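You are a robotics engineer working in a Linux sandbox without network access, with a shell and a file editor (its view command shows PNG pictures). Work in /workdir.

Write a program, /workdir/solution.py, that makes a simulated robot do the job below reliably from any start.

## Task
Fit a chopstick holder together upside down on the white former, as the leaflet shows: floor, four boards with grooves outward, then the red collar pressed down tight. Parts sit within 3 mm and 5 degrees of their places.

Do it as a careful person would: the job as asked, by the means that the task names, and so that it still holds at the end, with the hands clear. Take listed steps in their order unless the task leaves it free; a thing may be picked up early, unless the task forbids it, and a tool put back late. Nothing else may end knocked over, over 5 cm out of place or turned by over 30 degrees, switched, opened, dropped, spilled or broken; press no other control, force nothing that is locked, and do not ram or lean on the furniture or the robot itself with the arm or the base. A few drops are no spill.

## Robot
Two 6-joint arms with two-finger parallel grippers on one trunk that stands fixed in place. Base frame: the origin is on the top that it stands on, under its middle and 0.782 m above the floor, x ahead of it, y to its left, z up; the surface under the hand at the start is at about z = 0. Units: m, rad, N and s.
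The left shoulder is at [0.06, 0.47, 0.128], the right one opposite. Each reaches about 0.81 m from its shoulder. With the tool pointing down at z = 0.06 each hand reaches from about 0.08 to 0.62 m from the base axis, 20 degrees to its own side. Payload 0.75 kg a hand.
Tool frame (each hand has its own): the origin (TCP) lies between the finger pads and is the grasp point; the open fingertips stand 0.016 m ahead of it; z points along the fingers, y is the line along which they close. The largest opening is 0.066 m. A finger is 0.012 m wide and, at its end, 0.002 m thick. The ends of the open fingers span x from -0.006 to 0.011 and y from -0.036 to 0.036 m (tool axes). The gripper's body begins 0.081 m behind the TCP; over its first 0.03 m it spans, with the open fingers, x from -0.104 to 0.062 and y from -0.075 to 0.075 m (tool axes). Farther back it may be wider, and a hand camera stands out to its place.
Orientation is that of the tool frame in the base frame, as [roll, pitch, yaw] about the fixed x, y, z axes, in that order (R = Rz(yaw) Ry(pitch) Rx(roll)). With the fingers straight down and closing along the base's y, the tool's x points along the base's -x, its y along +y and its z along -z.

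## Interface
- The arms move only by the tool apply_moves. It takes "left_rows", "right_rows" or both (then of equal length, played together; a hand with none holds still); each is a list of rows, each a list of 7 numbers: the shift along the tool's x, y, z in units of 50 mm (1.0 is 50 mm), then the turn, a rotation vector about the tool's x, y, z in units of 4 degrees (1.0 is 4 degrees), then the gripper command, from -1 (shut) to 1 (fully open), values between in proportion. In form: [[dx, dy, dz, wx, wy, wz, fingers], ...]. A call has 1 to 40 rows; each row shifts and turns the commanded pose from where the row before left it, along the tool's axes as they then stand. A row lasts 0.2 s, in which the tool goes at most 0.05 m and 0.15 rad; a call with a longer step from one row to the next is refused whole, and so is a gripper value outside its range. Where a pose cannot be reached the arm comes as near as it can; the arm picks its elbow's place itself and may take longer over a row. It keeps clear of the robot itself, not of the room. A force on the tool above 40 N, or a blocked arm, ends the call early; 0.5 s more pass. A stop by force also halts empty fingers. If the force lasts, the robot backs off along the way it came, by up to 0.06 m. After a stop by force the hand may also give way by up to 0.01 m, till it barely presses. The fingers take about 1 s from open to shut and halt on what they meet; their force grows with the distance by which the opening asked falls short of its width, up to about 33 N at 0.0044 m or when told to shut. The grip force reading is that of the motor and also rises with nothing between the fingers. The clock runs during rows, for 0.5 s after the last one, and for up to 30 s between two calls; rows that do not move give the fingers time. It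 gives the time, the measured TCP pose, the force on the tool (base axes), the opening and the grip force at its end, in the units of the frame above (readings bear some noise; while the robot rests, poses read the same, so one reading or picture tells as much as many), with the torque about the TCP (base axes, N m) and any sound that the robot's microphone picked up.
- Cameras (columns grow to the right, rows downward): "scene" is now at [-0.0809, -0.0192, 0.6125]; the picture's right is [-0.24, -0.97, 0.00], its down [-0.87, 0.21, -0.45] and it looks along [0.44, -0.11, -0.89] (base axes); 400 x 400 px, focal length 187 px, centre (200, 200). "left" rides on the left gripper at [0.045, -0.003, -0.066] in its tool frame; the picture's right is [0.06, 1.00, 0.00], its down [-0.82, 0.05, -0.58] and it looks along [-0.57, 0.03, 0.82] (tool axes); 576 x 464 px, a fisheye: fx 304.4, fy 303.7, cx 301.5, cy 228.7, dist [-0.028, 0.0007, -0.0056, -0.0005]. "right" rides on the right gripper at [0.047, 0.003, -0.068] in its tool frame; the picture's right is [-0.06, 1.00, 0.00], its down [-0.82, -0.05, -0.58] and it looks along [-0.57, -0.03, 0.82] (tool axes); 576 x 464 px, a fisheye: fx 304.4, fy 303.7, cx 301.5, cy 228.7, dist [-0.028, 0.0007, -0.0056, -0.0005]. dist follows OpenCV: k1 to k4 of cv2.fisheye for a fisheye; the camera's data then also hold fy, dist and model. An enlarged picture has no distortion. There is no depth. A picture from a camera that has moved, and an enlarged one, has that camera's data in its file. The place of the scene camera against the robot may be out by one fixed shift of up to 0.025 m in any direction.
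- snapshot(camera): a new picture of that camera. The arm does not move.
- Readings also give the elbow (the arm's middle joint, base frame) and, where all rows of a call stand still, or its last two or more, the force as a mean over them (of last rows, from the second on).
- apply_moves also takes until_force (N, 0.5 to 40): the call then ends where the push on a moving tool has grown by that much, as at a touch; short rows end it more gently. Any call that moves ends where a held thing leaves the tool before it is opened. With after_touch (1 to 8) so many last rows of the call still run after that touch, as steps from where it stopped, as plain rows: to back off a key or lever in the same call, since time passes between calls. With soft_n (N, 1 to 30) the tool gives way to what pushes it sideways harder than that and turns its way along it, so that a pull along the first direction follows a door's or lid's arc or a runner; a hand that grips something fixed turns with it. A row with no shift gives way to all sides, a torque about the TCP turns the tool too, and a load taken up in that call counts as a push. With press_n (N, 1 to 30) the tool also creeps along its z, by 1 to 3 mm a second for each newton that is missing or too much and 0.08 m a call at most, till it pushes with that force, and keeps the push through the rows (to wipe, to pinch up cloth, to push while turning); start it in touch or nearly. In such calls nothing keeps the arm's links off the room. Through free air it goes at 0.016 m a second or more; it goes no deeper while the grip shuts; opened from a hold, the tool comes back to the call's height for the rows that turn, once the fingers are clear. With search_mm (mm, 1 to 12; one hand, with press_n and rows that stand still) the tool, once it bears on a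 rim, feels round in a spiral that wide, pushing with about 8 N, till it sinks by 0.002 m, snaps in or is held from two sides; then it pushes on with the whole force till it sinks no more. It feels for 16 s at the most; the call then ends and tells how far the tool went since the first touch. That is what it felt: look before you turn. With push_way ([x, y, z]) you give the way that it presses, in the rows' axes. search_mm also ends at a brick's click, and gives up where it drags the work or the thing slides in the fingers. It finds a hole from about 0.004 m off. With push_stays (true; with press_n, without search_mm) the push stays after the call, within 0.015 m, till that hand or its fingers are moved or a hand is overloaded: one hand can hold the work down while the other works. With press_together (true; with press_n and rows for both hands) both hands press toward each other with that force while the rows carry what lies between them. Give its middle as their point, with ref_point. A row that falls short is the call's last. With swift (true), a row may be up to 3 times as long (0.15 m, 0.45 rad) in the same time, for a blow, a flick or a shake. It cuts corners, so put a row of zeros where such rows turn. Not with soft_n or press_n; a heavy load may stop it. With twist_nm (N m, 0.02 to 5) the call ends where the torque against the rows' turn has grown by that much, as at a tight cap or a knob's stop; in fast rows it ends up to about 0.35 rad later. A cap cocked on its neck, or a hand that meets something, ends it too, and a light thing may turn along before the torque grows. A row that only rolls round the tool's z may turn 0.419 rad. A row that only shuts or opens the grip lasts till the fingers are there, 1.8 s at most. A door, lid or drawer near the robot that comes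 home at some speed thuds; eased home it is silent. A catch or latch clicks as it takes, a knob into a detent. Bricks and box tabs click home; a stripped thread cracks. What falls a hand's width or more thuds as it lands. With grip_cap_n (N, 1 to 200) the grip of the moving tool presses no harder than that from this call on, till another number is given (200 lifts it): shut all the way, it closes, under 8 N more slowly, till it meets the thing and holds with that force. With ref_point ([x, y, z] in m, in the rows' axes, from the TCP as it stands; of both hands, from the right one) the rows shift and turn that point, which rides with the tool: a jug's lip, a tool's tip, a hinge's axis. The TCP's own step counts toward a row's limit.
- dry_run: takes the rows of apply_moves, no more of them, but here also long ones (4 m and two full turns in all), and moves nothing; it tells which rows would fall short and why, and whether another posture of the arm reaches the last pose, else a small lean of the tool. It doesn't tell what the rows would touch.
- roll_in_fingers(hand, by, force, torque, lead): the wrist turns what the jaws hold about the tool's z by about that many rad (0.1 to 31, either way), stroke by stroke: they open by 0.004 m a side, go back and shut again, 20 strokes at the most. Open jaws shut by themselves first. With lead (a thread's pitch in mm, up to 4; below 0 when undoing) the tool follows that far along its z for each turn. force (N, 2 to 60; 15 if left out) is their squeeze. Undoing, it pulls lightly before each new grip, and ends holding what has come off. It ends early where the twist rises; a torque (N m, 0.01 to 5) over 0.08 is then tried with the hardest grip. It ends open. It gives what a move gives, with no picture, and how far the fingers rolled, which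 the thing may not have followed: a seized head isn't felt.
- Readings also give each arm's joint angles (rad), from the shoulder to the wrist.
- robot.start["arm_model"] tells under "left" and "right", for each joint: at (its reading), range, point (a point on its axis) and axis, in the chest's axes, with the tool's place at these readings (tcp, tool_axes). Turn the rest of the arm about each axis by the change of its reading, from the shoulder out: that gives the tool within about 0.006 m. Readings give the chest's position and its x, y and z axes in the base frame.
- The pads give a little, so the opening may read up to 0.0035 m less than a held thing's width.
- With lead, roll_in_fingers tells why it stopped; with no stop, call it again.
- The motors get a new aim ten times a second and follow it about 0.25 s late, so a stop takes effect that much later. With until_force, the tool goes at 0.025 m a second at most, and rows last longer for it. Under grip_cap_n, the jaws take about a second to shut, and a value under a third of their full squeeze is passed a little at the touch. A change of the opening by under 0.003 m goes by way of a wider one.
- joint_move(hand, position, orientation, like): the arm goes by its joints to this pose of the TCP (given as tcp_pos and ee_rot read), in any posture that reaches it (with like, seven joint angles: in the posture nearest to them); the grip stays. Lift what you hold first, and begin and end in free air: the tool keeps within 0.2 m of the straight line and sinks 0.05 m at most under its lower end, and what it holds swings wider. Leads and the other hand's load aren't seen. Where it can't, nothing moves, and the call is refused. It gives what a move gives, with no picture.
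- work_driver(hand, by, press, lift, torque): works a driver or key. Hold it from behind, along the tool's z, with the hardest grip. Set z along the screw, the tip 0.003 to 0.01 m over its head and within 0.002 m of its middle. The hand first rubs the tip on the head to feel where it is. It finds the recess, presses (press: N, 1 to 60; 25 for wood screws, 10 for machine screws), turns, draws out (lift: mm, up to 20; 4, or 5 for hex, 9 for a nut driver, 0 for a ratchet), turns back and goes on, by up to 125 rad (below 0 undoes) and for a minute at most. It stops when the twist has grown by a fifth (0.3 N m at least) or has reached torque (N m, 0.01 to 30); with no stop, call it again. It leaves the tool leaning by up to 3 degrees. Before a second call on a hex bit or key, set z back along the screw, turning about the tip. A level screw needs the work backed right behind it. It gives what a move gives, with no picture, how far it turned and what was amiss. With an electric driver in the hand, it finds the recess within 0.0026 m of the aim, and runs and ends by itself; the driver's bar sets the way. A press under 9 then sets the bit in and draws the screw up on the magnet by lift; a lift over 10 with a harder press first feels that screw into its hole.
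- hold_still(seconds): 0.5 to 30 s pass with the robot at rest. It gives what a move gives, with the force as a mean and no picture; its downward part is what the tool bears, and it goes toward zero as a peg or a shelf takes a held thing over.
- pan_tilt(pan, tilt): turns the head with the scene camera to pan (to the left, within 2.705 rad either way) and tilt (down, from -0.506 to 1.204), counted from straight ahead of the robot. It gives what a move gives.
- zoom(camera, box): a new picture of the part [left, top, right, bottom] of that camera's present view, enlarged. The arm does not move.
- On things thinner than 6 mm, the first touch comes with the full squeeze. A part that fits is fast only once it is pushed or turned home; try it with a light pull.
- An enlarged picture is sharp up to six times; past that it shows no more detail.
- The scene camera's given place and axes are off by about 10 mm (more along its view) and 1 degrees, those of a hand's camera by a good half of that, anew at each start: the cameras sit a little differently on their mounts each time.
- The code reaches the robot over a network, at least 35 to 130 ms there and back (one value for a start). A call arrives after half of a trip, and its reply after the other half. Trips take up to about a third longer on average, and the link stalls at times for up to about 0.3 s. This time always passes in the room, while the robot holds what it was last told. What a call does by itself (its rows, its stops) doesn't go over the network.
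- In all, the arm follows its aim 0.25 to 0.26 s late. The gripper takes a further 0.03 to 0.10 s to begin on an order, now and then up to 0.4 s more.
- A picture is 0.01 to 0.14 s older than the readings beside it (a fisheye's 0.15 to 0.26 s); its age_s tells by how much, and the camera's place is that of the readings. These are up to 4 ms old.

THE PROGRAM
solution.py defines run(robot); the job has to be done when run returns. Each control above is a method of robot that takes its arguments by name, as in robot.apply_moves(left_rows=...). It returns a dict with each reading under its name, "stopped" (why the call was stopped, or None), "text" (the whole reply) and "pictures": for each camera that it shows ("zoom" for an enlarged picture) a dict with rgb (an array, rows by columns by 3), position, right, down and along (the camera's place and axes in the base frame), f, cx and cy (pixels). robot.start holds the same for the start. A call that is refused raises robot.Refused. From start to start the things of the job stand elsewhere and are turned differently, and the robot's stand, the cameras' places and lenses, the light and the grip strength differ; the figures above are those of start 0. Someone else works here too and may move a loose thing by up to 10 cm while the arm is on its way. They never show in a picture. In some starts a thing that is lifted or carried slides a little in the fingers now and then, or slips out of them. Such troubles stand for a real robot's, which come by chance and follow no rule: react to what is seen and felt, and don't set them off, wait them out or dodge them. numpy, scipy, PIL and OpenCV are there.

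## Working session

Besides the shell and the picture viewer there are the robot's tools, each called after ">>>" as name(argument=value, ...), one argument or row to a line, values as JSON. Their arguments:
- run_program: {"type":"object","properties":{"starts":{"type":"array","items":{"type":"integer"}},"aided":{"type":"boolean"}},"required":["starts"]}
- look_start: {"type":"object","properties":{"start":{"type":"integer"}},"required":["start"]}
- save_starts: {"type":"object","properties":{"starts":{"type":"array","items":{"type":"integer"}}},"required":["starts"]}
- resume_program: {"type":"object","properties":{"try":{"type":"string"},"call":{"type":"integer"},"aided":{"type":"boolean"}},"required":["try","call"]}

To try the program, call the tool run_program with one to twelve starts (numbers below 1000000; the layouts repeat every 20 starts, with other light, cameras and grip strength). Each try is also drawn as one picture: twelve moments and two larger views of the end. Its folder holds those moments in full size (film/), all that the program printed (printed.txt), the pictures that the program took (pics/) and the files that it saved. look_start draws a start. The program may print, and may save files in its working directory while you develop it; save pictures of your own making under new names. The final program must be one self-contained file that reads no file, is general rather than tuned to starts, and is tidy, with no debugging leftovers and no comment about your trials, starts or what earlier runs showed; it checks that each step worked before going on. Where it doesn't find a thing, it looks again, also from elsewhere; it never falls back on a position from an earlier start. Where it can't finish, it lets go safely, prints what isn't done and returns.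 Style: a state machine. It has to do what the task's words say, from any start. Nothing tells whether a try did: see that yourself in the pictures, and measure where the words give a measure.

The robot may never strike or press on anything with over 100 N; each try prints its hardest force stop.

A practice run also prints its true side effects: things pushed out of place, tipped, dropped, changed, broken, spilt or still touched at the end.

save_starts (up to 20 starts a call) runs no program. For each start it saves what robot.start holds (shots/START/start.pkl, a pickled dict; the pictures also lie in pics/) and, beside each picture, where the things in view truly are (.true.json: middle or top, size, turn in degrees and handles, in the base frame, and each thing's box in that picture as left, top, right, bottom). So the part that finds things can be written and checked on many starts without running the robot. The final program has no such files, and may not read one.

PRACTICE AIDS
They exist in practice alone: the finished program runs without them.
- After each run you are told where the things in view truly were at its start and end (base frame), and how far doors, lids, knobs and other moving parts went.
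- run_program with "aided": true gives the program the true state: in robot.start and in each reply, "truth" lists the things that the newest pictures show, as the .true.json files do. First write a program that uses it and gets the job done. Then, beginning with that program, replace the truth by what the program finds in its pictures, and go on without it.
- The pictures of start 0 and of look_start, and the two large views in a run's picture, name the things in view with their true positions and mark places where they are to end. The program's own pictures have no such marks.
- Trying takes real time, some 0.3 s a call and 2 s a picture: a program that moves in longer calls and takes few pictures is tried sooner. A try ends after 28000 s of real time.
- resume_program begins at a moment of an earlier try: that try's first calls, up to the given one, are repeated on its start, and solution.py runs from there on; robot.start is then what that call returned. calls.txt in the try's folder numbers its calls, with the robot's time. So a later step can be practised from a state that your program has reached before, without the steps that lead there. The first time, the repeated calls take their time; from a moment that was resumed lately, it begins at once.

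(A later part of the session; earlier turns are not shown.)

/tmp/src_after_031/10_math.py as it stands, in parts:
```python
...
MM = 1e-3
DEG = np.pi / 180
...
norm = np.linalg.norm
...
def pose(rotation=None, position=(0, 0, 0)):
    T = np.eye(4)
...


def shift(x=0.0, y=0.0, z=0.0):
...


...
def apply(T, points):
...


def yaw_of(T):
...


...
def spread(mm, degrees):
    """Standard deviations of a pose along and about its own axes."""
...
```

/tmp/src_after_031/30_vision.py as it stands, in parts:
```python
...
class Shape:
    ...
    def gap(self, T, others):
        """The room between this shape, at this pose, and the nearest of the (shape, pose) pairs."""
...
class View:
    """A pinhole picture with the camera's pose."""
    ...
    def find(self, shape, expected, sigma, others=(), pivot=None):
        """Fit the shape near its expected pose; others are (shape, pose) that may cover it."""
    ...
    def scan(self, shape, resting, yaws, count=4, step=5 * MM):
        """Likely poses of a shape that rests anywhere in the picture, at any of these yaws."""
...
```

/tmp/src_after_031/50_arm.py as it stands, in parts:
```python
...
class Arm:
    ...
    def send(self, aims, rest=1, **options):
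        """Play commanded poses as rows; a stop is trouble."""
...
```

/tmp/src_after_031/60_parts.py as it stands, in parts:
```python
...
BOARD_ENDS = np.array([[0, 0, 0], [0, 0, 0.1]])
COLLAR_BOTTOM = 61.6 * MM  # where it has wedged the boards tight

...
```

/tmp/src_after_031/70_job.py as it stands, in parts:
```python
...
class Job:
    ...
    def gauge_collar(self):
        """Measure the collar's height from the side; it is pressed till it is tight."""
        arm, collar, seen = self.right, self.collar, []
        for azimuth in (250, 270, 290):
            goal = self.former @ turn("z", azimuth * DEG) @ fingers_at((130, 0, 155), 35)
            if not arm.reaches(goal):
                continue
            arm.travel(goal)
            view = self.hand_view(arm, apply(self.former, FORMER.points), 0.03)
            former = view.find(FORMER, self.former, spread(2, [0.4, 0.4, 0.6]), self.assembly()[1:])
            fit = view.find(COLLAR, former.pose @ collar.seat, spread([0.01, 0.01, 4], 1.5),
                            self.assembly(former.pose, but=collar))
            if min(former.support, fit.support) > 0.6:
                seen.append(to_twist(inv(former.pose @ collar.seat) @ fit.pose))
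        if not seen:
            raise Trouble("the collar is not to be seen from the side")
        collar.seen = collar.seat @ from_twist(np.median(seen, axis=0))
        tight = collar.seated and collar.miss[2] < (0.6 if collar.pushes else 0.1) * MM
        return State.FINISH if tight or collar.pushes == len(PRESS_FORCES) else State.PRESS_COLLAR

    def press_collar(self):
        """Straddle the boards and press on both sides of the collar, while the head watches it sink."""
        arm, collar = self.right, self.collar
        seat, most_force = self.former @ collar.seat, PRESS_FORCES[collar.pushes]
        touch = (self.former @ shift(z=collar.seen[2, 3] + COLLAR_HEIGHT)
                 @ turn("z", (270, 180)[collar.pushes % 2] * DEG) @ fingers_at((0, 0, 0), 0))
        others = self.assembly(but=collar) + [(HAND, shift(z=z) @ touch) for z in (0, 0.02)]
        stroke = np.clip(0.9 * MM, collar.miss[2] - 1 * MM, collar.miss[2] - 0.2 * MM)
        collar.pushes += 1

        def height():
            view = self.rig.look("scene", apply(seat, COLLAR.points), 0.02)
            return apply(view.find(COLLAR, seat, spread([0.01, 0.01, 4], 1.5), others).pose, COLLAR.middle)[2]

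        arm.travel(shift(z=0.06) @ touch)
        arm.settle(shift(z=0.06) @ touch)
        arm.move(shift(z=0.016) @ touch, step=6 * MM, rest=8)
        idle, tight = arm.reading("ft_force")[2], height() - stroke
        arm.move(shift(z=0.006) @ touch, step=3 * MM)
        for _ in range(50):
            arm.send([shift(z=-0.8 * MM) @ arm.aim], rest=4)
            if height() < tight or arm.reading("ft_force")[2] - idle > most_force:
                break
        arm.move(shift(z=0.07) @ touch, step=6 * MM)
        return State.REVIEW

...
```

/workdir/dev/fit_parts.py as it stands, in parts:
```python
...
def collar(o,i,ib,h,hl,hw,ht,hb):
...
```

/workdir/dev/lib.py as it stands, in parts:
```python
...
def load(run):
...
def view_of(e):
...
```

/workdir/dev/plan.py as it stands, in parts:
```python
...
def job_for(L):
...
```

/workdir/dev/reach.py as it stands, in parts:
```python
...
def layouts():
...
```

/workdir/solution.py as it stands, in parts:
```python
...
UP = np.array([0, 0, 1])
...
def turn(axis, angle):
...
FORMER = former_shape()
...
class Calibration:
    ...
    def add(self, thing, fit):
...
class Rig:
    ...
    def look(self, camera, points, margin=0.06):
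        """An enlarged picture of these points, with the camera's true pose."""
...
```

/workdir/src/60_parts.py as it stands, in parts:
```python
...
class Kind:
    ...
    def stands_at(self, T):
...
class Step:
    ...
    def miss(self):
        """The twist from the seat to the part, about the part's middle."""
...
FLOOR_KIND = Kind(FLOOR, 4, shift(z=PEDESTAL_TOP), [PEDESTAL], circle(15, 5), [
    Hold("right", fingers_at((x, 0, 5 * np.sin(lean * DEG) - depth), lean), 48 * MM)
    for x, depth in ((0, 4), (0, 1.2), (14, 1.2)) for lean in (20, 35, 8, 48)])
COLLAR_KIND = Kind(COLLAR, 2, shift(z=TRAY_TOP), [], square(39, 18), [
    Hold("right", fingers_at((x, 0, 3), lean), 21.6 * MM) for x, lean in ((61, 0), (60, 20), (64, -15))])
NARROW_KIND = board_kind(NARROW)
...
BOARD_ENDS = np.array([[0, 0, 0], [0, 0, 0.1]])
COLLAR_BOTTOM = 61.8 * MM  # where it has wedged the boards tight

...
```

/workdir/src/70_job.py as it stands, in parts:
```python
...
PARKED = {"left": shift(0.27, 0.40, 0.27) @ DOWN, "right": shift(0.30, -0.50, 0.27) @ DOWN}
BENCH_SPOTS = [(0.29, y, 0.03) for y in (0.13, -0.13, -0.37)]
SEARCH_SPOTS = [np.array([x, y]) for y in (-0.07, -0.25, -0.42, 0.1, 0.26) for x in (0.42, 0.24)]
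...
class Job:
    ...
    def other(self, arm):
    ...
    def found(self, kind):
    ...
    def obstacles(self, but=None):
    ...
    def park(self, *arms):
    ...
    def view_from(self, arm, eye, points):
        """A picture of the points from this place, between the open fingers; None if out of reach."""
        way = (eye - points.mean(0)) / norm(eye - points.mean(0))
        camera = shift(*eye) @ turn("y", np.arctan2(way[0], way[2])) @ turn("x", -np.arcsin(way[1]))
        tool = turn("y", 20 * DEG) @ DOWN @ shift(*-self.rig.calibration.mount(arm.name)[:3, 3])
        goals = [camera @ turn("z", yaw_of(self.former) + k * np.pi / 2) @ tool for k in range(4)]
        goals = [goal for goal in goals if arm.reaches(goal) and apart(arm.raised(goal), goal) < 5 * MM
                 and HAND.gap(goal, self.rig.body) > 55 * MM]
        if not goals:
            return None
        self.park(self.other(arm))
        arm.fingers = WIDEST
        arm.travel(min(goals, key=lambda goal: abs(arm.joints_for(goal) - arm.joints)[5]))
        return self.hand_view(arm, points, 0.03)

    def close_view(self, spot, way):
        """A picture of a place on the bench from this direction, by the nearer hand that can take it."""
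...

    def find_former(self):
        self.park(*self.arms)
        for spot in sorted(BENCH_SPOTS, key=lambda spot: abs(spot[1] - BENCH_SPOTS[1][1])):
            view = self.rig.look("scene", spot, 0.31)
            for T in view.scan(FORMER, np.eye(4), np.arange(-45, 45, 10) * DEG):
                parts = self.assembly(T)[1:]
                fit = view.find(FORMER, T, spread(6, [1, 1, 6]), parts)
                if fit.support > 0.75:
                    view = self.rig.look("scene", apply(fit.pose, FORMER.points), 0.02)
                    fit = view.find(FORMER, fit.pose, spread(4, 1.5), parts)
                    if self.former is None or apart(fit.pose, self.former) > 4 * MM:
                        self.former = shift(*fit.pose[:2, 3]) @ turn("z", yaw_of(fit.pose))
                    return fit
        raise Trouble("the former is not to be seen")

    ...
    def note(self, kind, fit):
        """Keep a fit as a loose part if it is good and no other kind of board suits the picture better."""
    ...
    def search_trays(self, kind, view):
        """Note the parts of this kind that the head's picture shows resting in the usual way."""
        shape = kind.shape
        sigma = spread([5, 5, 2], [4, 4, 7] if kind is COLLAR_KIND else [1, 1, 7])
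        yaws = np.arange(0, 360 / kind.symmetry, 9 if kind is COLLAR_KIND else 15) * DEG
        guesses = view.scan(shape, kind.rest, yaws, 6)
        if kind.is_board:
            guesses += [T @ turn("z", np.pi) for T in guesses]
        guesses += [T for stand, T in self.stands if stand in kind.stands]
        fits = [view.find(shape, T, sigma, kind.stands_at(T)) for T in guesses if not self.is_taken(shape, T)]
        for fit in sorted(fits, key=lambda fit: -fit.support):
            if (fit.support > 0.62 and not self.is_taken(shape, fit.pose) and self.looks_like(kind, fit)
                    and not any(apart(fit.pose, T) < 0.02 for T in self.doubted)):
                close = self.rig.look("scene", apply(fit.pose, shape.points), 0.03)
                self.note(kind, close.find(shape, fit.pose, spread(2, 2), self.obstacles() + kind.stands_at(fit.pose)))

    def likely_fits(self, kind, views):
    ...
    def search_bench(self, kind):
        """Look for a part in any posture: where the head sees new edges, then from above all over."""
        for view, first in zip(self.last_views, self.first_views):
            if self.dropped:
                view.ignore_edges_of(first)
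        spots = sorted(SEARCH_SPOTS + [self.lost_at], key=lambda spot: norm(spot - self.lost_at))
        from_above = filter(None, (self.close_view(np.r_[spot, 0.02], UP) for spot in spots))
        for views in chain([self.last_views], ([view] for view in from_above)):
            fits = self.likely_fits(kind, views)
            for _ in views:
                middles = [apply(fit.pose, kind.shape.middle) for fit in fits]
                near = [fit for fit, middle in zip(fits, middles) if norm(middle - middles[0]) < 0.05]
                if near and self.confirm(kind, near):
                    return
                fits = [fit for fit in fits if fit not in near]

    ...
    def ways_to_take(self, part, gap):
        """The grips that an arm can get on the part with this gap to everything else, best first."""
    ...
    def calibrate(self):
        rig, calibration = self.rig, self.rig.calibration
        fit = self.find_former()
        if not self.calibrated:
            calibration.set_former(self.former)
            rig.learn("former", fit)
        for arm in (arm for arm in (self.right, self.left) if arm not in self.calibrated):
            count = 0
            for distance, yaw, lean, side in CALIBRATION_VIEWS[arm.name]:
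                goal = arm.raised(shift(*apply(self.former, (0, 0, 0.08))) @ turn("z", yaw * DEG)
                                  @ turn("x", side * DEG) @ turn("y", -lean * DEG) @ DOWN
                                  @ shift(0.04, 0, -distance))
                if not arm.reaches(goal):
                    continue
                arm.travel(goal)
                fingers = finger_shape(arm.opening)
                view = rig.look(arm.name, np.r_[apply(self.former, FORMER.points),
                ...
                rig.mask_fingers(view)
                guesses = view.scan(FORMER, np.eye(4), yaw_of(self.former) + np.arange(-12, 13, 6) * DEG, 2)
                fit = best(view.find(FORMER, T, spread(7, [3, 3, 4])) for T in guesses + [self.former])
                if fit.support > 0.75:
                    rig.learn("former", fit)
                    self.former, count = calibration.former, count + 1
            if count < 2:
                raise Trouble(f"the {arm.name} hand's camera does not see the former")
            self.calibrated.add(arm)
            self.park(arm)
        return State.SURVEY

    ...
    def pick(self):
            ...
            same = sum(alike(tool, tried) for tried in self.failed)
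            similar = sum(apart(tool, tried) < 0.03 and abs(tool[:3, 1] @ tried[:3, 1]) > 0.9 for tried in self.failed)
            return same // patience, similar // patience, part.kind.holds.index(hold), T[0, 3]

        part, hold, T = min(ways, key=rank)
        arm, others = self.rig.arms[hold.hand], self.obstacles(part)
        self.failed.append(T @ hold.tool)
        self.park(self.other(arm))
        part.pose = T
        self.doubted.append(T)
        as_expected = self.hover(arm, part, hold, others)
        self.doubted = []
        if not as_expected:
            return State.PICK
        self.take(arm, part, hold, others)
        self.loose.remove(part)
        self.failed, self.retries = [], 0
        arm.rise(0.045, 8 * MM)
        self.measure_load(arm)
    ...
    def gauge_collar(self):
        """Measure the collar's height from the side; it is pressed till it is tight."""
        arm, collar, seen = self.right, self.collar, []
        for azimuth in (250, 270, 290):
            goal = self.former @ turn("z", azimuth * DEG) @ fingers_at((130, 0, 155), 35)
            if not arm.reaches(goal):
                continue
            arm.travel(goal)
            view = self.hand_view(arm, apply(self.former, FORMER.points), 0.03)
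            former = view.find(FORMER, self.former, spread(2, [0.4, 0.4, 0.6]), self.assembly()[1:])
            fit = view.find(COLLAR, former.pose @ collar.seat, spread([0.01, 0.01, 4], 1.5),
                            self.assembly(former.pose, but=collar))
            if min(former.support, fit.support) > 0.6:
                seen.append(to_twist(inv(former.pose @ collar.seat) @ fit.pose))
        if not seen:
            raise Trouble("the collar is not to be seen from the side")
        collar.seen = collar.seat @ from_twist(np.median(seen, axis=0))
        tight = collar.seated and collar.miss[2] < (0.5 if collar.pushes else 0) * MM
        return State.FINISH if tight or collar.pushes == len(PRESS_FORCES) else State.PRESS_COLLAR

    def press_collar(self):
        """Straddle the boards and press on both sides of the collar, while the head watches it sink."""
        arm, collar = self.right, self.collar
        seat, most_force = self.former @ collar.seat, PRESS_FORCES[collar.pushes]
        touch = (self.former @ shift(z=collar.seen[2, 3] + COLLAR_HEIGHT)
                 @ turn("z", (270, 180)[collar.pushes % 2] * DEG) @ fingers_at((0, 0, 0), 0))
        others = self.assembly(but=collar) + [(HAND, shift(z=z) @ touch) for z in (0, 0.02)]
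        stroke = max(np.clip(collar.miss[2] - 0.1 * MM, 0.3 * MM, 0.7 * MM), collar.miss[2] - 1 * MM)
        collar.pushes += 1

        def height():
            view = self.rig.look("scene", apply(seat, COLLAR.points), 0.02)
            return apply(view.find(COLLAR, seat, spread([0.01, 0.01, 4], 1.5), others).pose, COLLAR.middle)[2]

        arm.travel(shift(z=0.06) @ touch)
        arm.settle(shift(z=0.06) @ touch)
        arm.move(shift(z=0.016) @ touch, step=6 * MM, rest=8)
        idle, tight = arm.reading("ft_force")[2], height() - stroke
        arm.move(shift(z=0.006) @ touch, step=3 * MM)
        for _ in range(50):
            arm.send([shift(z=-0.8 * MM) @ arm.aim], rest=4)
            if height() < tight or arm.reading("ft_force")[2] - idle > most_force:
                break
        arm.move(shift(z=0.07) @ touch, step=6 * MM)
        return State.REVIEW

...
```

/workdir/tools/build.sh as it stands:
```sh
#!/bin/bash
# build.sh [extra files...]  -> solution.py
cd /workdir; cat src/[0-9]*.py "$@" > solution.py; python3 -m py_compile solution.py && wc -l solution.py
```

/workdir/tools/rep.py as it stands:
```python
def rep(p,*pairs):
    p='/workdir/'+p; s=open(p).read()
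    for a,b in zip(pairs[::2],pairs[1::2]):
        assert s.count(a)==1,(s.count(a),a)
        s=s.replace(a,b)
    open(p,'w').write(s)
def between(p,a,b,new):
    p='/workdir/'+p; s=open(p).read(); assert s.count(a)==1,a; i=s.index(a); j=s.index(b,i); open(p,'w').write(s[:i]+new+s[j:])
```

```bash
cd /workdir && python3 - <<'EOF'
import sys; sys.path.insert(0,'tools')
from rep import *
rep('src/70_job.py','''np.clip(0.9 * MM, collar.miss[2] - 1 * MM, collar.miss[2] - 0.2 * MM)''','''max(np.clip(collar.miss[2] - 0.1 * MM, 0.3 * MM, 0.7 * MM), collar.miss[2] - 1 * MM)''',
'''(0.6 if collar.pushes else 0.1)''','''(0.5 if collar.pushes else 0)''')
rep('src/60_parts.py','61.6 * MM','61.8 * MM')
EOF
awk '/^>> survey/{c++} c==1' runs/031_start317/out.txt | awk '/^>> pick/{exit} 1' | grep NARROW | awk '$7>0.6' | cut -c1-90 | awk '{n[$3]++; if(n[$3]<=5) print}' | head -60; python3 dev/show.py 031_start317 "[13,14,21,22]" 4 300
```

```text
    . pic 12 scene NARROW sup 0.89 d [-1.0 -0.4 0.4 | -0.0 0.2 3.8]
    . pic 12 scene NARROW sup 0.77 d [0.6 -0.8 -0.1 | -0.4 0.3 4.0]
    . pic 12 scene NARROW sup 0.67 d [-1.4 11.2 -0.2 | 0.1 0.2 3.6]
    . pic 12 scene NARROW sup 0.82 d [23.9 -0.5 -2.5 | -0.3 -0.0 -10.9]
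    . pic 12 scene NARROW sup 0.82 d [-11.0 -0.9 2.2 | 0.0 0.1 -2.0]
    . pic 16 scene NARROW sup 0.93 d [-0.1 -0.3 0.1 | -0.0 0.1 -0.0]
    . pic 18 scene NARROW sup 0.75 d [-0.1 -0.5 -0.1 | -0.4 -0.0 0.4]
    . pic 20 scene NARROW sup 0.68 d [-0.3 -0.0 -0.1 | -0.0 0.2 0.3]
    . pic 21 scene NARROW sup 0.63 d [-0.0 0.2 -0.0 | 0.2 0.0 0.5]
    . pic 13 scene NARROW sup 0.78 d [0.0 -0.8 0.0 | -0.2 -0.0 0.2]
    . pic 13 scene NARROW sup 0.73 d [2.0 -0.3 -0.0 | -0.0 -0.2 -2.5]
    . pic 13 scene NARROW sup 0.68 d [0.4 -0.6 0.1 | -0.8 0.2 -2.4]
    . pic 13 scene NARROW sup 0.66 d [4.4 2.3 -0.9 | -0.1 -0.1 -5.6]
    . pic 13 scene NARROW sup 0.68 d [-8.6 -0.2 0.2 | 0.0 0.4 -5.6]
    . pic 14 scene NARROW sup 0.64 d [1.2 0.8 0.3 | -0.1 0.1 1.4]
    . pic 28 scene NARROW sup 0.72 d [-0.2 5.6 -0.3 | -0.1 -0.0 0.1]
```

View /tmp/m.png

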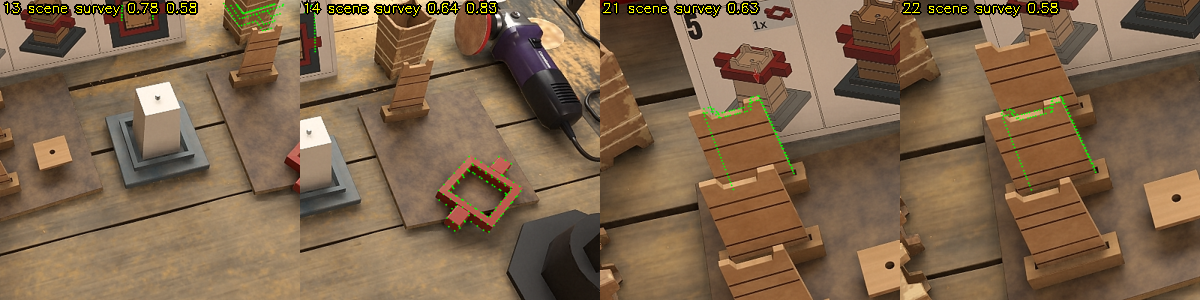

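```bash
cd /workdir/dev && cat trays.py; cat plan.py | head -20; cat > /tmp/sc.py <<'EOF'
import sys; sys.path.insert(0,'/workdir/dev')
from lib import *
log=load('031_start317'); kind=NARROW_KIND; c=np.array([.3974,-.3433])
for k in (13,14):
    v=view_of(log[k])
    for yaws,step in ((15,5),(15,3.5),(10,5)):
        g=v.scan(kind.shape,kind.rest,np.arange(0,360,yaws)*DEG,14,step*MM)
        print(k,yaws,step,['%d,%d/%d'%(*(T[:2,3]-c)*1e3,np.degrees(yaw_of(T))) for T in g])
EOF
python3 /tmp/sc.py;  awk '/^>> survey/{c++} c==2' ../runs/031_start317/out.txt | awk '/^>> pick/{exit} 1' | grep NARROW | awk '$7>0.7' | cut -c1-90 | head -8
```

```text
"""first-stage tray search on saved surveys: which true upright parts are missed"""
from plan import *
K=dict(narrow=NARROW_KIND,wide=WIDE_KIND,floor=FLOOR_KIND,collar=COLLAR_KIND); n=0; sup=[]
for r in sorted(glob.glob('/workdir/runs/02[4-9]_*'))[int(sys.argv[1])::2]:
    if not glob.glob(r+'/views.pkl') or r[-12:-9] in('027','028'): continue
    log=load(r); sv=[i for i,e in enumerate(log) if e['tag']=='survey' and log[i-1]['tag']!='survey']
    for i in sv[:4]:
        views=[view_of(log[i+k]) for k in range(3)]; F=log[i]['former']
        th={tuple(t['centre']):t for k in range(3) for t in log[i+k]['truth'] if 'side board' in t['name'] and t['tilt']<5 and norm(t['centre'][:2]-F[:2,3])>.08}
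        for name in ('narrow','wide'):
            kind=K[name]; shape=kind.shape
            cand=[(v,k,T) for v in views for k,T in enumerate(v.scan(shape,kind.rest,np.arange(0,360,15)*DEG,6))]
            for c,t in th.items():
                if name not in t['name']: continue
                near=[(v.find(shape,T,spread([5,5,2],[1,1,7]),kind.stands_at(T)).support,k,np.degrees(yaw_of(T))) for v,k,T in cand if norm(T[:2,3]-c[:2])<.025]
                s=max(near,default=(0,)); sup.append(s[0])
                if s[0]<.7: print(r[-12:],i,name,c,np.round(near,2).tolist(),flush=True)
print(len(sup),np.mean(sup),np.mean(np.array(sup)<.62))
"""offline Job with true layouts"""
from reach import *
class Fake:
    Refused=KeyError
    def __init__(s): s.start=d
def job_for(L):
    j=Job(Fake()); j.calibrated=set(j.arms)
    for t in L:
        c=t['centre']; yaw=t['turn']*DEG if 'turn' in t else next(v for k,v in t.items() if 'yaw' in k or 'turn' in k)*DEG if any('yaw' in k or 'turn' in k for k in t) else 0
        if t['name']=='gluing former': j.former=shift(c[0],c[1])@turn('z',yaw+np.pi/2)
        if 'side board' in t['name']:
            T=shift(c[0],c[1],.009)@turn('z',yaw-np.pi/2); j.loose.append(Loose(NARROW_KIND if 'narrow' in t['name'] else WIDE_KIND,T,False)); j.stands.append((RACK,T))
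        if t['name']=='floor piece': j.loose.append(Loose(FLOOR_KIND,shift(c[0],c[1],.025)@turn('z',yaw),False)); j.stands+=FLOOR_KIND.stands_at(j.loose[-1].pose)
        if 'collar' in t['name']: j.loose.append(Loose(COLLAR_KIND,shift(c[0],c[1],.009)@turn('z',yaw),False))
    return j
if __name__=='__main__':
  for s,L in enumerate(layouts()):
    j=job_for(L); out=[]; t0=time.time()
    if j.former is None: print(s,'no former'); continue
    for step in j.steps:
13 15 5 ['173,156/-14', '190,184/-90', '171,206/90', '135,166/-14', '-111,198/0', '112,-5/105', '2,-1/165', '87,-38/180', '170,112/-75', '122,-59/180', '199,215/-75', '-117,268/-90', '-143,295/0', '-84,222/-90']
13 15 3.5 ['176,156/-14', '167,208/90', '-109,198/0', '189,183/-90', '1,0/165', '-117,267/90', '114,-5/105', '139,166/165', '102,-47/180', '170,114/-75', '193,217/-75', '150,227/59', '-145,296/0', '-75,222/-90']
13 10 5 ['173,156/-19', '190,184/-90', '171,206/90', '170,112/-80', '105,-2/100', '-111,198/0', '143,164/-10', '2,-1/170', '87,-38/-170', '-125,259/100', '122,-59/-170', '133,-19/100', '199,215/-69', '-143,295/0']
14 15 5 ['269,100/90', '245,107/90', '215,121/-90', '170,134/-14', '141,138/0', '109,-3/105', '0,0/180', '114,-107/14', '83,-37/180', '188,113/-75', '113,-60/-75', '114,146/150', '-221,-12/-59', '116,-226/59']
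14 15 3.5 ['268,95/-105', '239,103/-105', '168,135/-14', '215,121/-90', '108,-2/105', '138,140/0', '-2,2/165', '115,-109/14', '83,-38/180', '112,-61/-75', '185,116/-75', '109,145/150', '-221,-13/-59', '-249,-58/-14']
14 10 5 ['268,95/-100', '244,102/-100', '215,121/-100', '170,134/-19', '109,-3/100', '141,138/0', '0,0/170', '188,113/-80', '83,-37/-170', '108,-104/10', '113,-60/-69', '114,146/150', '-219,-8/130', '116,-226/59']
    . pic 58 scene NARROW sup 0.78 d [0.7 -1.2 -0.2 | -0.2 0.2 3.9]
    . pic 58 scene NARROW sup 0.80 d [-11.1 -1.0 2.2 | 0.0 0.1 -2.1]
    . pic 58 scene NARROW sup 0.76 d [0.0 5.2 -0.1 | -0.1 -0.0 0.0]
    . pic 62 scene NARROW sup 0.78 d [-0.0 -0.2 0.1 | 0.2 0.1 -0.3]
    . pic 63 scene NARROW sup 0.77 d [0.1 0.0 0.1 | 0.4 0.0 -0.4]
    . pic 59 scene NARROW sup 0.78 d [0.0 -0.8 0.0 | -0.2 -0.0 0.2]
    . pic 59 scene NARROW sup 0.71 d [-0.8 -0.4 -0.0 | -0.7 0.1 -2.7]
    . pic 59 scene NARROW sup 0.73 d [2.0 -0.3 -0.0 | -0.0 -0.2 -2.4]
```

```bash
cd /workdir/dev && cat > ghost.py <<'EOF'
"""close scene fits in surveys: support of real parts vs. fits on other things"""
from plan import *
LS=layouts(); real={}; gh=[]
for r in sorted(glob.glob('/workdir/runs/0[23]*_*')):
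    if not glob.glob(r+'/views.pkl') or r.split('/')[-1][:3]<'026' or r.split('/')[-1][:3] in('027','028'): continue
    log=load(r); L=LS[int(r.split('start')[-1])%20]
    for k,e in enumerate(log):
        if e['tag']=='survey' and e['cam']=='scene' and e['fits'] and abs(e['fits'][0]['sigma'][0]-.002)<1e-6:
            f=e['fits'][0]; shape=globals()[f['shape']]; c=apply(f['pose']@f['in_camera'],shape.middle)
            t=min(L,key=lambda t:norm(t['centre']-c)); d=norm(t['centre']-c)
            if d<.02 and f['shape'].lower() in t['name']: real.setdefault(f['shape'],[]).append(f['support'])
            elif f['support']>.62 and not('side board' in t['name'] and d<.04): gh.append((round(f['support'],2),r[-12:],k,f['shape'],t['name'],round(d*1e3),c.round(2)))
for k,v in real.items(): print(k,len(v),np.sort(v)[:8],np.median(v).round(2))
for g in sorted(gh,key=lambda g:-g[0])[:25]: print(*g)
EOF
python3 ghost.py
```

```text
FLOOR 32 [0.72 0.79 0.79 0.8  0.8  0.8  0.8  0.8 ] 0.91
NARROW 107 [0.86 0.86 0.88 0.88 0.88 0.88 0.88 0.88] 0.94
WIDE 172 [0.74 0.8  0.81 0.81 0.81 0.81 0.81 0.81] 0.89
COLLAR 115 [0.77 0.78 0.78 0.78 0.79 0.79 0.79 0.79] 0.87
0.98 030_start216 174 WIDE floor piece 58 [ 0.23 -0.03  0.07]
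0.91 031_start311 107 COLLAR clamping collar 61 [ 0.26 -0.36  0.02]
0.84 030_start201 304 COLLAR narrow side board 93 [ 0.29 -0.26  0.02]
0.84 030_start216 233 COLLAR clamping collar 44 [ 0.24 -0.33  0.02]
0.84 031_start314 100 COLLAR clamping collar 60 [ 0.12 -0.26  0.01]
0.81 029_start209 213 COLLAR clamping collar 100 [ 0.14 -0.16  0.01]
0.81 029_start209 224 COLLAR clamping collar 101 [ 0.13 -0.16  0.01]
0.75 029_start201 37 FLOOR floor piece 71 [ 0.3  -0.07  0.03]
0.73 029_start219 35 FLOOR floor piece 74 [ 0.32 -0.12  0.03]
0.72 029_start209 35 FLOOR rough wooden holder 65 [0.64 0.36 0.03]
0.71 030_start201 238 WIDE rough wooden holder 34 [ 0.49 -0.38  0.07]
0.7 029_start201 236 WIDE rough wooden holder 34 [ 0.49 -0.38  0.07]
0.7 029_start201 247 WIDE rough wooden holder 33 [ 0.49 -0.38  0.07]
0.7 029_start201 262 WIDE rough wooden holder 34 [ 0.49 -0.38  0.07]
0.69 030_start201 249 WIDE rough wooden holder 34 [ 0.49 -0.38  0.07]
0.69 030_start201 264 WIDE rough wooden holder 34 [ 0.49 -0.38  0.07]
0.69 031_start317 76 WIDE rough wooden holder 43 [0.54 0.24 0.07]
0.68 031_start317 33 WIDE rough wooden holder 43 [0.54 0.24 0.07]
0.67 029_start209 75 NARROW gluing former 19 [ 0.34 -0.06  0.07]
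0.66 026_start303 22 WIDE rough wooden holder 133 [0.55 0.33 0.07]
0.66 029_start209 22 WIDE rough wooden holder 44 [0.54 0.33 0.07]
0.65 030_start216 100 NARROW rough wooden holder 35 [0.55 0.24 0.07]
0.64 030_start201 76 NARROW rough wooden holder 33 [ 0.49 -0.38  0.07]
0.64 030_start216 19 NARROW rough wooden holder 35 [0.55 0.24 0.07]
0.63 029_start201 44 NARROW rough wooden holder 34 [ 0.49 -0.38  0.07]
```

```bash
cd /workdir && python3 - <<'EOF'
import sys; sys.path.insert(0,'tools')
from rep import *
rep('src/70_job.py','guesses = view.scan(shape, kind.rest, yaws, 6)','guesses = view.scan(shape, kind.rest, yaws, 10)',
'''                self.note(kind, close.find(shape, fit.pose, spread(2, 2), self.obstacles() + kind.stands_at(fit.pose)))
''','''                fit = close.find(shape, fit.pose, spread(2, 2), self.obstacles() + kind.stands_at(fit.pose))
                if fit.support > 0.76 or kind is COLLAR_KIND:
                    self.note(kind, fit)
''')
EOF
cd dev && cat > moved.py <<'EOF'
"""can a moved collar / floor be gripped"""
from plan import *
rng=np.random.default_rng(int(sys.argv[2])); kind=dict(c=COLLAR_KIND,f=FLOOR_KIND)[sys.argv[1]]; bad=[]; n=0
for s,L in enumerate(layouts()):
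    j=job_for(L)
    if j.former is None or not j.found(kind): continue
    part=j.found(kind)[0]; T0=part.pose
    if kind is COLLAR_KIND:
        j.loose=[part]
        for st in j.steps[:-1]: st.seen=st.seat
    for _ in range(25):
        a,r=rng.uniform(0,2*np.pi),rng.uniform(.04,.1)
        part.pose=shift(r*np.cos(a),r*np.sin(a),-.004 if kind is COLLAR_KIND else -.016)@T0
        if kind.shape.gap(part.pose,j.obstacles(part)+j.rig.body)<.003: continue
        n+=1
        if not any(next(j.ways_to_take(part,g),None) for g in(-.5*MM,-4*MM)): bad.append((s,*(part.pose[:2,3]*1e3).round(),round(np.degrees(yaw_of(part.pose)))))
print(len(bad),'of',n); print(np.array(bad,int).tolist())
EOF
(python3 moved.py c 0 > /tmp/a.txt & python3 moved.py f 0 > /tmp/b.txt; wait); cat /tmp/a.txt /tmp/b.txt
```

```text
1 of 329
[[16, 188, -430, 108]]
2 of 220
[[0, 293, 87, -87], [10, 283, 81, -88]]
```

```bash
cd /workdir && python3 - <<'EOF'
import sys; sys.path.insert(0,'tools')
from rep import *
rep('src/70_job.py',
'''BENCH_SPOTS = [(0.29, y, 0.03) for y in (0.13, -0.13, -0.37)]''','''BENCH_SPOTS = [(0.29, y, 0.03) for y in (0.13, -0.13, -0.37)]  # the head's pictures of these cover the bench''',
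'''        goals = [camera @ turn("z", yaw_of(self.former) + k * np.pi / 2) @ tool for k in range(4)]
''','''        yaw = 0 if self.former is None else yaw_of(self.former)
        goals = [camera @ turn("z", yaw + k * np.pi / 2) @ tool for k in range(4)]
''',
'''    def find_former(self):
        self.park(*self.arms)
        for spot in sorted(BENCH_SPOTS, key=lambda spot: abs(spot[1] - BENCH_SPOTS[1][1])):
            view = self.rig.look("scene", spot, 0.31)
''','''    def views_from_above(self):
        """The hands' pictures of the whole bench, one by one, beginning where a part was last seen."""
        spots = sorted(SEARCH_SPOTS + [self.lost_at], key=lambda spot: norm(spot - self.lost_at))
        return filter(None, (self.close_view(np.r_[spot, 0.02], UP) for spot in spots))

    def find_former(self):
        """Look for the former with the head, then with the hands."""
        self.park(*self.arms)
        by_head = (self.rig.look("scene", BENCH_SPOTS[k], 0.31) for k in (1, 2, 0))
        for view in chain(by_head, self.views_from_above()):
''',
'''                    view = self.rig.look("scene", apply(fit.pose, FORMER.points), 0.02)
                    fit = view.find(FORMER, fit.pose, spread(4, 1.5), parts)
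''','''                    close = self.rig.look(view.camera, apply(fit.pose, FORMER.points), 0.02)
                    fit = close.find(FORMER, fit.pose, spread(4, 1.5), parts)
''',
'''        spots = sorted(SEARCH_SPOTS + [self.lost_at], key=lambda spot: norm(spot - self.lost_at))
        from_above = filter(None, (self.close_view(np.r_[spot, 0.02], UP) for spot in spots))
        for views in chain([self.last_views], ([view] for view in from_above)):
''','''        for views in chain([self.last_views], ([view] for view in self.views_from_above())):
''',
'''            count = 0
            for distance, yaw''','''            self.park(self.other(arm))
            count = 0
            for distance, yaw''',
'''            self.calibrated.add(arm)
            self.park(arm)
''','''            self.calibrated.add(arm)
''',
'''        part.pose = T
        self.doubted.append(T)
''','''        part.pose, self.lost_at = T, T[:2, 3]
        self.doubted.append(T)
''')
EOF
bash tools/build.sh; python3 - <<'EOF'
import ast,re,collections
src=open('/workdir/solution.py').read(); t=ast.parse(src)
names=collections.Counter(re.findall(r'[A-Za-z_]\w*',src))
for n in ast.walk(t):
    if isinstance(n,(ast.FunctionDef,ast.ClassDef)) and names[n.name]<2 and n.name.upper() not in names: print('def',n.name)
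    if isinstance(n,ast.Name) and isinstance(n.ctx,ast.Store) and names[n.id]<2: print('var',n.id)
    if isinstance(n,ast.Attribute) and isinstance(n.ctx,ast.Store) and names[n.attr]<2: print('attr',n.attr)
    if isinstance(n,ast.alias) and names[(n.asname or n.name)]<2: print('imp',n.name)
for f in ast.walk(t):
    if isinstance(f,ast.FunctionDef):
        st={n.id for n in ast.walk(f) if isinstance(n,ast.Name) and isinstance(n.ctx,ast.Store)}|{a.arg for a in f.args.args}
        ld={n.id for n in ast.walk(f) if isinstance(n,ast.Name) and isinstance(n.ctx,ast.Load)}
        if st-ld-{'_','self'}: print(f.name,st-ld-{'_','self'})
print([(i+1,len(l)) for i,l in enumerate(src.split('\n')) if len(l)>118])
EOF
grep -n "options\|#" solution.py | grep -v -- "-----" | cut -c1-170
```

```text
1887 solution.py
[(1146, 119), (1597, 119)]
586:SMALLEST_STEP = 0.005  # in row units; the arm does not follow less
784:    def send(self, aims, rest=1, **options):
799:            reply = self.rig.robot.apply_moves(**{f"{self.name}_rows": rows[first:first + 40]}, **options)
805:    def move(self, *goals, step=25 * MM, rest=1, **options):
816:        self.send(aims, rest, **options)
867:    def carry(self, *poses, **options):
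868:        self.move(*map(self.holding, poses), **options)
955:    symmetry: int  # how many yaws leave it the same
956:    rest: np.ndarray  # its height on the tray
957:    stands: list  # the shapes that hold it there
958:    top: np.ndarray  # points that show from above when it is in its place
959:    holds: list  # best first
1045:COLLAR_BOTTOM = 61.8 * MM  # where it has wedged the boards tight
1065:BENCH_SPOTS = [(0.29, y, 0.03) for y in (0.13, -0.13, -0.37)]  # the head's pictures of these cover the bench
1067:CALIBRATION_VIEWS = {  # distance from the former; yaw, lean and side lean of the tool in degrees
1078:PRESS_FORCES = (9, 12, 16, 22, 28)  # the most, in N, for each press on the collar
```

```bash
cd /workdir && python3 - <<'EOF'
import sys; sys.path.insert(0,'tools')
from rep import *
rep('src/70_job.py',
'''                    close = self.rig.look(view.camera, apply(fit.pose, FORMER.points), 0.02)
                    fit = close.find(FORMER, fit.pose, spread(4, 1.5), parts)
''','''                    close = self.rig.look("scene", apply(fit.pose, FORMER.points), 0.04)
                    finer = close.find(FORMER, fit.pose, spread(4 if view.camera == "scene" else 15, 1.5), parts)
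                    fit = finer if finer.support > 0.65 else fit
''')
rep('src/50_arm.py','def send(self, aims, rest=1, **options):','def send(self, aims, rest=1):',
'rows[first:first + 40]}, **options)','rows[first:first + 40]})',
'def move(self, *goals, step=25 * MM, rest=1, **options):','def move(self, *goals, step=25 * MM, rest=1):',
'self.send(aims, rest, **options)','self.send(aims, rest)')
EOF
cat > dev/blindhead.py <<'EOF'


# ---- the head's first scans find nothing
_scan=View.scan
def _scan2(self,*a,**k):
    return [] if self.n<3 else _scan(self,*a,**k)
View.scan=_scan2
EOF
awk 'length>118' src/*.py; bash tools/build.sh dev/hooks.py dev/inject.py dev/blindhead.py
```

```text
        return self.assembly() + self.stands + [(part.kind.shape, part.pose) for part in self.loose if part is not but]
            similar = sum(apart(tool, tried) < 0.03 and abs(tool[:3, 1] @ tried[:3, 1]) > 0.9 for tried in self.failed)
2018 solution.py
```

>>> run_program(
  starts=[203,205,207,217],
  aided=true,
)

```text
start 203: the program ran to its end; ended at 1766 s after 1153 calls; force stops 0; side effects: none; picture: runs/032_start203/film.png
truly, at the start (base frame, m): narrow side board middle [0.213, 0.185, 0.068], turned -86.0 degrees; narrow side board middle [0.379, -0.232, 0.068], turned -83.0 degrees; wide side board middle [0.372, 0.197, 0.068], turned -86.0 degrees; wide side board middle [0.293, 0.191, 0.068], turned -86.0 degrees; floor piece middle [0.245, 0.092, 0.028], turned -86.0 degrees; clamping collar middle [0.253, -0.363, 0.018], turned 172.0 degrees; gluing former middle [0.325, -0.05, 0.06], turned -90.0 degrees; parts board middle [0.291, 0.146, 0.014], turned -86.0 degrees; holder leaflet middle [0.577, 0.019, 0.133], turned -90.0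 degrees; rough wooden holder middle [0.285, 0.37, 0.032], turned -160.0 degrees; parts board middle [0.299, -0.277, 0.014], turned -83.0 degrees; rough wooden holder middle [0.37, 0.39, 0.032], turned -162.0 degrees; rough wooden holder middle [0.525, -0.281, 0.059], turned -82.0 degrees; rough wooden holder middle [0.455, 0.415, 0.032], turned -157.0 degrees; rough wooden holder middle [0.58, 0.35, 0.059], turned -62.0 degrees; rough wooden holder middle [0.35, 0.54, 0.032], turned -110.0 degrees
truly, at the end (base frame, m): narrow side board middle [0.325, -0.021, 0.074], turned -180.0 degrees; narrow side board middle [0.325, -0.079, 0.073], turned 0.0 degrees; wide side board middle [0.354, -0.05, 0.073], turned 90.0 degrees; wide side board middle [0.296, -0.05, 0.073], turned -90.0 degrees; floor piece middle [0.325, -0.05, 0.116], turned -90.0 degrees; clamping collar middle [0.325, -0.05, 0.065], turned -90.0 degrees; rough wooden holder middle [0.285, 0.37, 0.032], turned -160.0 degrees; speed dial middle [0.339, -0.518, 0.025], turned to 90.0 degrees (shut 0.0, open 180.0); grinder switch middle [0.448, -0.496, 0.068], slid to -0.0 (shut 0.0, open 0.012); rough wooden holder middle [0.37, 0.39, 0.032], turned -162.0 degrees; angle grinder middle [0.414, -0.487, 0.034], turned -4.0 degrees; rough wooden holder middle [0.35, 0.54, 0.032], turned -110.0 degrees; rough wooden holder middle [0.455, 0.415, 0.032], turned -157.0 degrees; sanding pad middle [0.535, -0.433, 0.049], turned to -0.0 degrees (shut 0.0, open 360.0); mounted sanding disc middle [0.535, -0.422, 0.05], turned -4.0 degrees; parts board middle [0.299, -0.277, 0.014], turned -83.0 degrees
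truly, parts that move: grinder switch slides from 0 (shut) to 12 (open) mm: -0 at the start, -0 to -0 on the way, -0 at the end; sanding pad turns from 0 (shut) to 360 (open) degrees: -0 at the start, -0 to -0 on the way, -0 at the end; speed dial turns from 0 (shut) to 180 (open) degrees: 90 at the start, 90 to 90 on the way, 90 at the end

start 205: the program ran to its end; ended at 1056 s after 713 calls; force stops 0; side effects: none; picture: runs/032_start205/film.png
truly, at the start (base frame, m): narrow side board middle [0.185, 0.161, 0.068], turned -87.0 degrees; narrow side board middle [0.347, -0.281, 0.068], turned -93.0 degrees; wide side board middle [0.345, 0.168, 0.068], turned -87.0 degrees; wide side board middle [0.265, 0.164, 0.068], turned -87.0 degrees; floor piece middle [0.214, 0.067, 0.028], turned -87.0 degrees; clamping collar middle [0.233, -0.375, 0.018], turned 58.0 degrees; gluing former middle [0.275, -0.1, 0.06], turned -90.0 degrees; holder leaflet middle [0.512, -0.011, 0.133], turned -88.0 degrees; parts board middle [0.262, 0.119, 0.014], turned -87.0 degrees; rough wooden holder middle [0.32, 0.34, 0.032], turned -162.0 degrees; rough wooden holder middle [0.235, 0.32, 0.032], turned -160.0 degrees; rough wooden holder middle [0.405, 0.365, 0.032], turned -157.0 degrees; rough wooden holder middle [0.53, 0.3, 0.059], turned -62.0 degrees; rough wooden holder middle [0.3, 0.49, 0.032], turned -110.0 degrees; parts board middle [0.261, -0.312, 0.014], turned -93.0 degrees; wood chip middle [0.49, 0.444, 0.004], turned 108.0 degrees
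truly, at the end (base frame, m): narrow side board middle [0.275, -0.071, 0.073], turned 180.0 degrees; narrow side board middle [0.275, -0.129, 0.073], turned 0.0 degrees; wide side board middle [0.304, -0.1, 0.073], turned 90.0 degrees; wide side board middle [0.246, -0.1, 0.073], turned -90.0 degrees; floor piece middle [0.275, -0.1, 0.116], turned -90.0 degrees; clamping collar middle [0.275, -0.1, 0.071], turned -90.0 degrees; grinder switch middle [0.398, -0.546, 0.068], slid to -0.0 (shut 0.0, open 0.012); rough wooden holder middle [0.32, 0.34, 0.032], turned -162.0 degrees; angle grinder middle [0.364, -0.537, 0.034], turned -4.0 degrees; rough wooden holder middle [0.235, 0.32, 0.032], turned -160.0 degrees; rough wooden holder middle [0.3, 0.49, 0.032], turned -110.0 degrees; speed dial middle [0.289, -0.568, 0.025], turned to 90.0 degrees (shut 0.0, open 180.0); rough wooden holder middle [0.405, 0.365, 0.032], turned -157.0 degrees; sanding pad middle [0.485, -0.483, 0.049], turned to -0.0 degrees (shut 0.0, open 360.0); mounted sanding disc middle [0.485, -0.472, 0.05], turned -4.0 degrees; rough wooden holder middle [0.475, -0.331, 0.059], turned -82.0 degrees
truly, parts that move: grinder switch slides from 0 (shut) to 12 (open) mm: -0 at the start, -0 to -0 on the way, -0 at the end; sanding pad turns from 0 (shut) to 360 (open) degrees: -0 at the start, -0 to -0 on the way, -0 at the end; speed dial turns from 0 (shut) to 180 (open) degrees: 90 at the start, 90 to 90 on the way, 90 at the end

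start 207: the program ran to its end; ended at 1297 s after 958 calls; force stops 1, the hardest at 60 N; side effects: none; picture: runs/032_start207/film.png
truly, at the start (base frame, m): narrow side board middle [0.239, 0.216, 0.068], turned -95.0 degrees; narrow side board middle [0.381, -0.238, 0.068], turned -79.0 degrees; wide side board middle [0.399, 0.201, 0.068], turned -95.0 degrees; wide side board middle [0.319, 0.209, 0.068], turned -95.0 degrees; floor piece middle [0.256, 0.119, 0.028], turned -95.0 degrees; clamping collar middle [0.234, -0.321, 0.018], turned -141.0 degrees; gluing former middle [0.325, -0.05, 0.06], turned -90.0 degrees; rough wooden holder middle [0.285, 0.37, 0.032], turned -160.0 degrees; rough wooden holder middle [0.37, 0.39, 0.032], turned -162.0 degrees; parts board middle [0.31, 0.164, 0.014], turned -95.0 degrees; rough wooden holder middle [0.455, 0.415, 0.032], turned -157.0 degrees; parts board middle [0.305, -0.289, 0.014], turned -79.0 degrees; holder leaflet middle [0.604, 0.003, 0.133], turned -92.0 degrees; rough wooden holder middle [0.58, 0.35, 0.059], turned -62.0 degrees; rough wooden holder middle [0.35, 0.54, 0.032], turned -110.0 degrees; rough wooden holder middle [0.525, -0.281, 0.059], turned -82.0 degrees
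truly, at the end (base frame, m): narrow side board middle [0.325, -0.021, 0.073], turned 180.0 degrees; narrow side board middle [0.325, -0.079, 0.073], turned 0.0 degrees; wide side board middle [0.354, -0.05, 0.073], turned 90.0 degrees; wide side board middle [0.296, -0.05, 0.073], turned -90.0 degrees; floor piece middle [0.325, -0.05, 0.116], turned -90.0 degrees; clamping collar middle [0.325, -0.05, 0.071], turned -90.0 degrees; rough wooden holder middle [0.285, 0.37, 0.032], turned -160.0 degrees; grinder switch middle [0.448, -0.496, 0.068], slid to -0.0 (shut 0.0, open 0.012); speed dial middle [0.339, -0.518, 0.025], turned to 90.0 degrees (shut 0.0, open 180.0); rough wooden holder middle [0.37, 0.39, 0.032], turned -162.0 degrees; angle grinder middle [0.414, -0.487, 0.034], turned -4.0 degrees; rough wooden holder middle [0.35, 0.54, 0.032], turned -110.0 degrees; rough wooden holder middle [0.455, 0.415, 0.032], turned -157.0 degrees; sanding pad middle [0.535, -0.433, 0.049], turned to -0.0 degrees (shut 0.0, open 360.0); mounted sanding disc middle [0.535, -0.422, 0.05], turned -4.0 degrees; parts board middle [0.305, -0.289, 0.014], turned -79.0 degrees
truly, parts that move: grinder switch slides from 0 (shut) to 12 (open) mm: -0 at the start, -0 to -0 on the way, -0 at the end; sanding pad turns from 0 (shut) to 360 (open) degrees: -0 at the start, -0 to -0 on the way, -0 at the end; speed dial turns from 0 (shut) to 180 (open) degrees: 90 at the start, 90 to 90 on the way, 90 at the end

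start 217: the program ran to its end; ended at 1015 s after 724 calls; force stops 0; side effects: none; picture: runs/032_start217/film.png
truly, at the start (base frame, m): narrow side board middle [0.303, 0.099, 0.068], turned -86.0 degrees; narrow side board middle [0.402, -0.343, 0.068], turned -93.0 degrees; wide side board middle [0.463, 0.109, 0.068], turned -86.0 degrees; wide side board middle [0.383, 0.104, 0.068], turned -86.0 degrees; floor piece middle [0.334, 0.006, 0.028], turned -86.0 degrees; clamping collar middle [0.222, -0.385, 0.018], turned 121.0 degrees; gluing former middle [0.325, -0.15, 0.06], turned -90.0 degrees; rough wooden holder middle [0.285, 0.27, 0.032], turned -160.0 degrees; rough wooden holder middle [0.37, 0.29, 0.032], turned -162.0 degrees; parts board middle [0.381, 0.059, 0.014], turned -86.0 degrees; rough wooden holder middle [0.455, 0.315, 0.032], turned -157.0 degrees; parts board middle [0.316, -0.374, 0.014], turned -93.0 degrees; rough wooden holder middle [0.58, 0.25, 0.059], turned -62.0 degrees; rough wooden holder middle [0.35, 0.44, 0.032], turned -110.0 degrees; holder leaflet middle [0.623, -0.06, 0.133], turned -90.0 degrees; rough wooden holder middle [0.525, -0.381, 0.059], turned -82.0 degrees
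truly, at the end (base frame, m): narrow side board middle [0.325, -0.121, 0.073], turned 180.0 degrees; narrow side board middle [0.325, -0.179, 0.073], turned 0.0 degrees; wide side board middle [0.354, -0.15, 0.073], turned 90.0 degrees; wide side board middle [0.296, -0.15, 0.073], turned -90.0 degrees; floor piece middle [0.325, -0.15, 0.116], turned -90.0 degrees; clamping collar middle [0.325, -0.15, 0.071], turned 90.0 degrees; rough wooden holder middle [0.35, 0.44, 0.032], turned -110.0 degrees; grinder switch middle [0.448, -0.596, 0.068], slid to -0.0 (shut 0.0, open 0.012); speed dial middle [0.339, -0.618, 0.025], turned to 90.0 degrees (shut 0.0, open 180.0); rough wooden holder middle [0.285, 0.27, 0.032], turned -160.0 degrees; rough wooden holder middle [0.37, 0.29, 0.032], turned -162.0 degrees; angle grinder middle [0.414, -0.587, 0.034], turned -4.0 degrees; hand brush middle [0.32, 0.63, 0.039], turned -82.0 degrees; parts board middle [0.316, -0.374, 0.014], turned -93.0 degrees; rough wooden holder middle [0.455, 0.315, 0.032], turned -157.0 degrees; mounted sanding disc middle [0.535, -0.522, 0.05], turned -4.0 degrees
truly, parts that move: grinder switch slides from 0 (shut) to 12 (open) mm: -0 at the start, -0 to -0 on the way, -0 at the end; sanding pad turns from 0 (shut) to 360 (open) degrees: -0 at the start, -0 to -0 on the way, -0 at the end; speed dial turns from 0 (shut) to 180 (open) degrees: 90 at the start, 90 to 90 on the way, 90 at the end
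```

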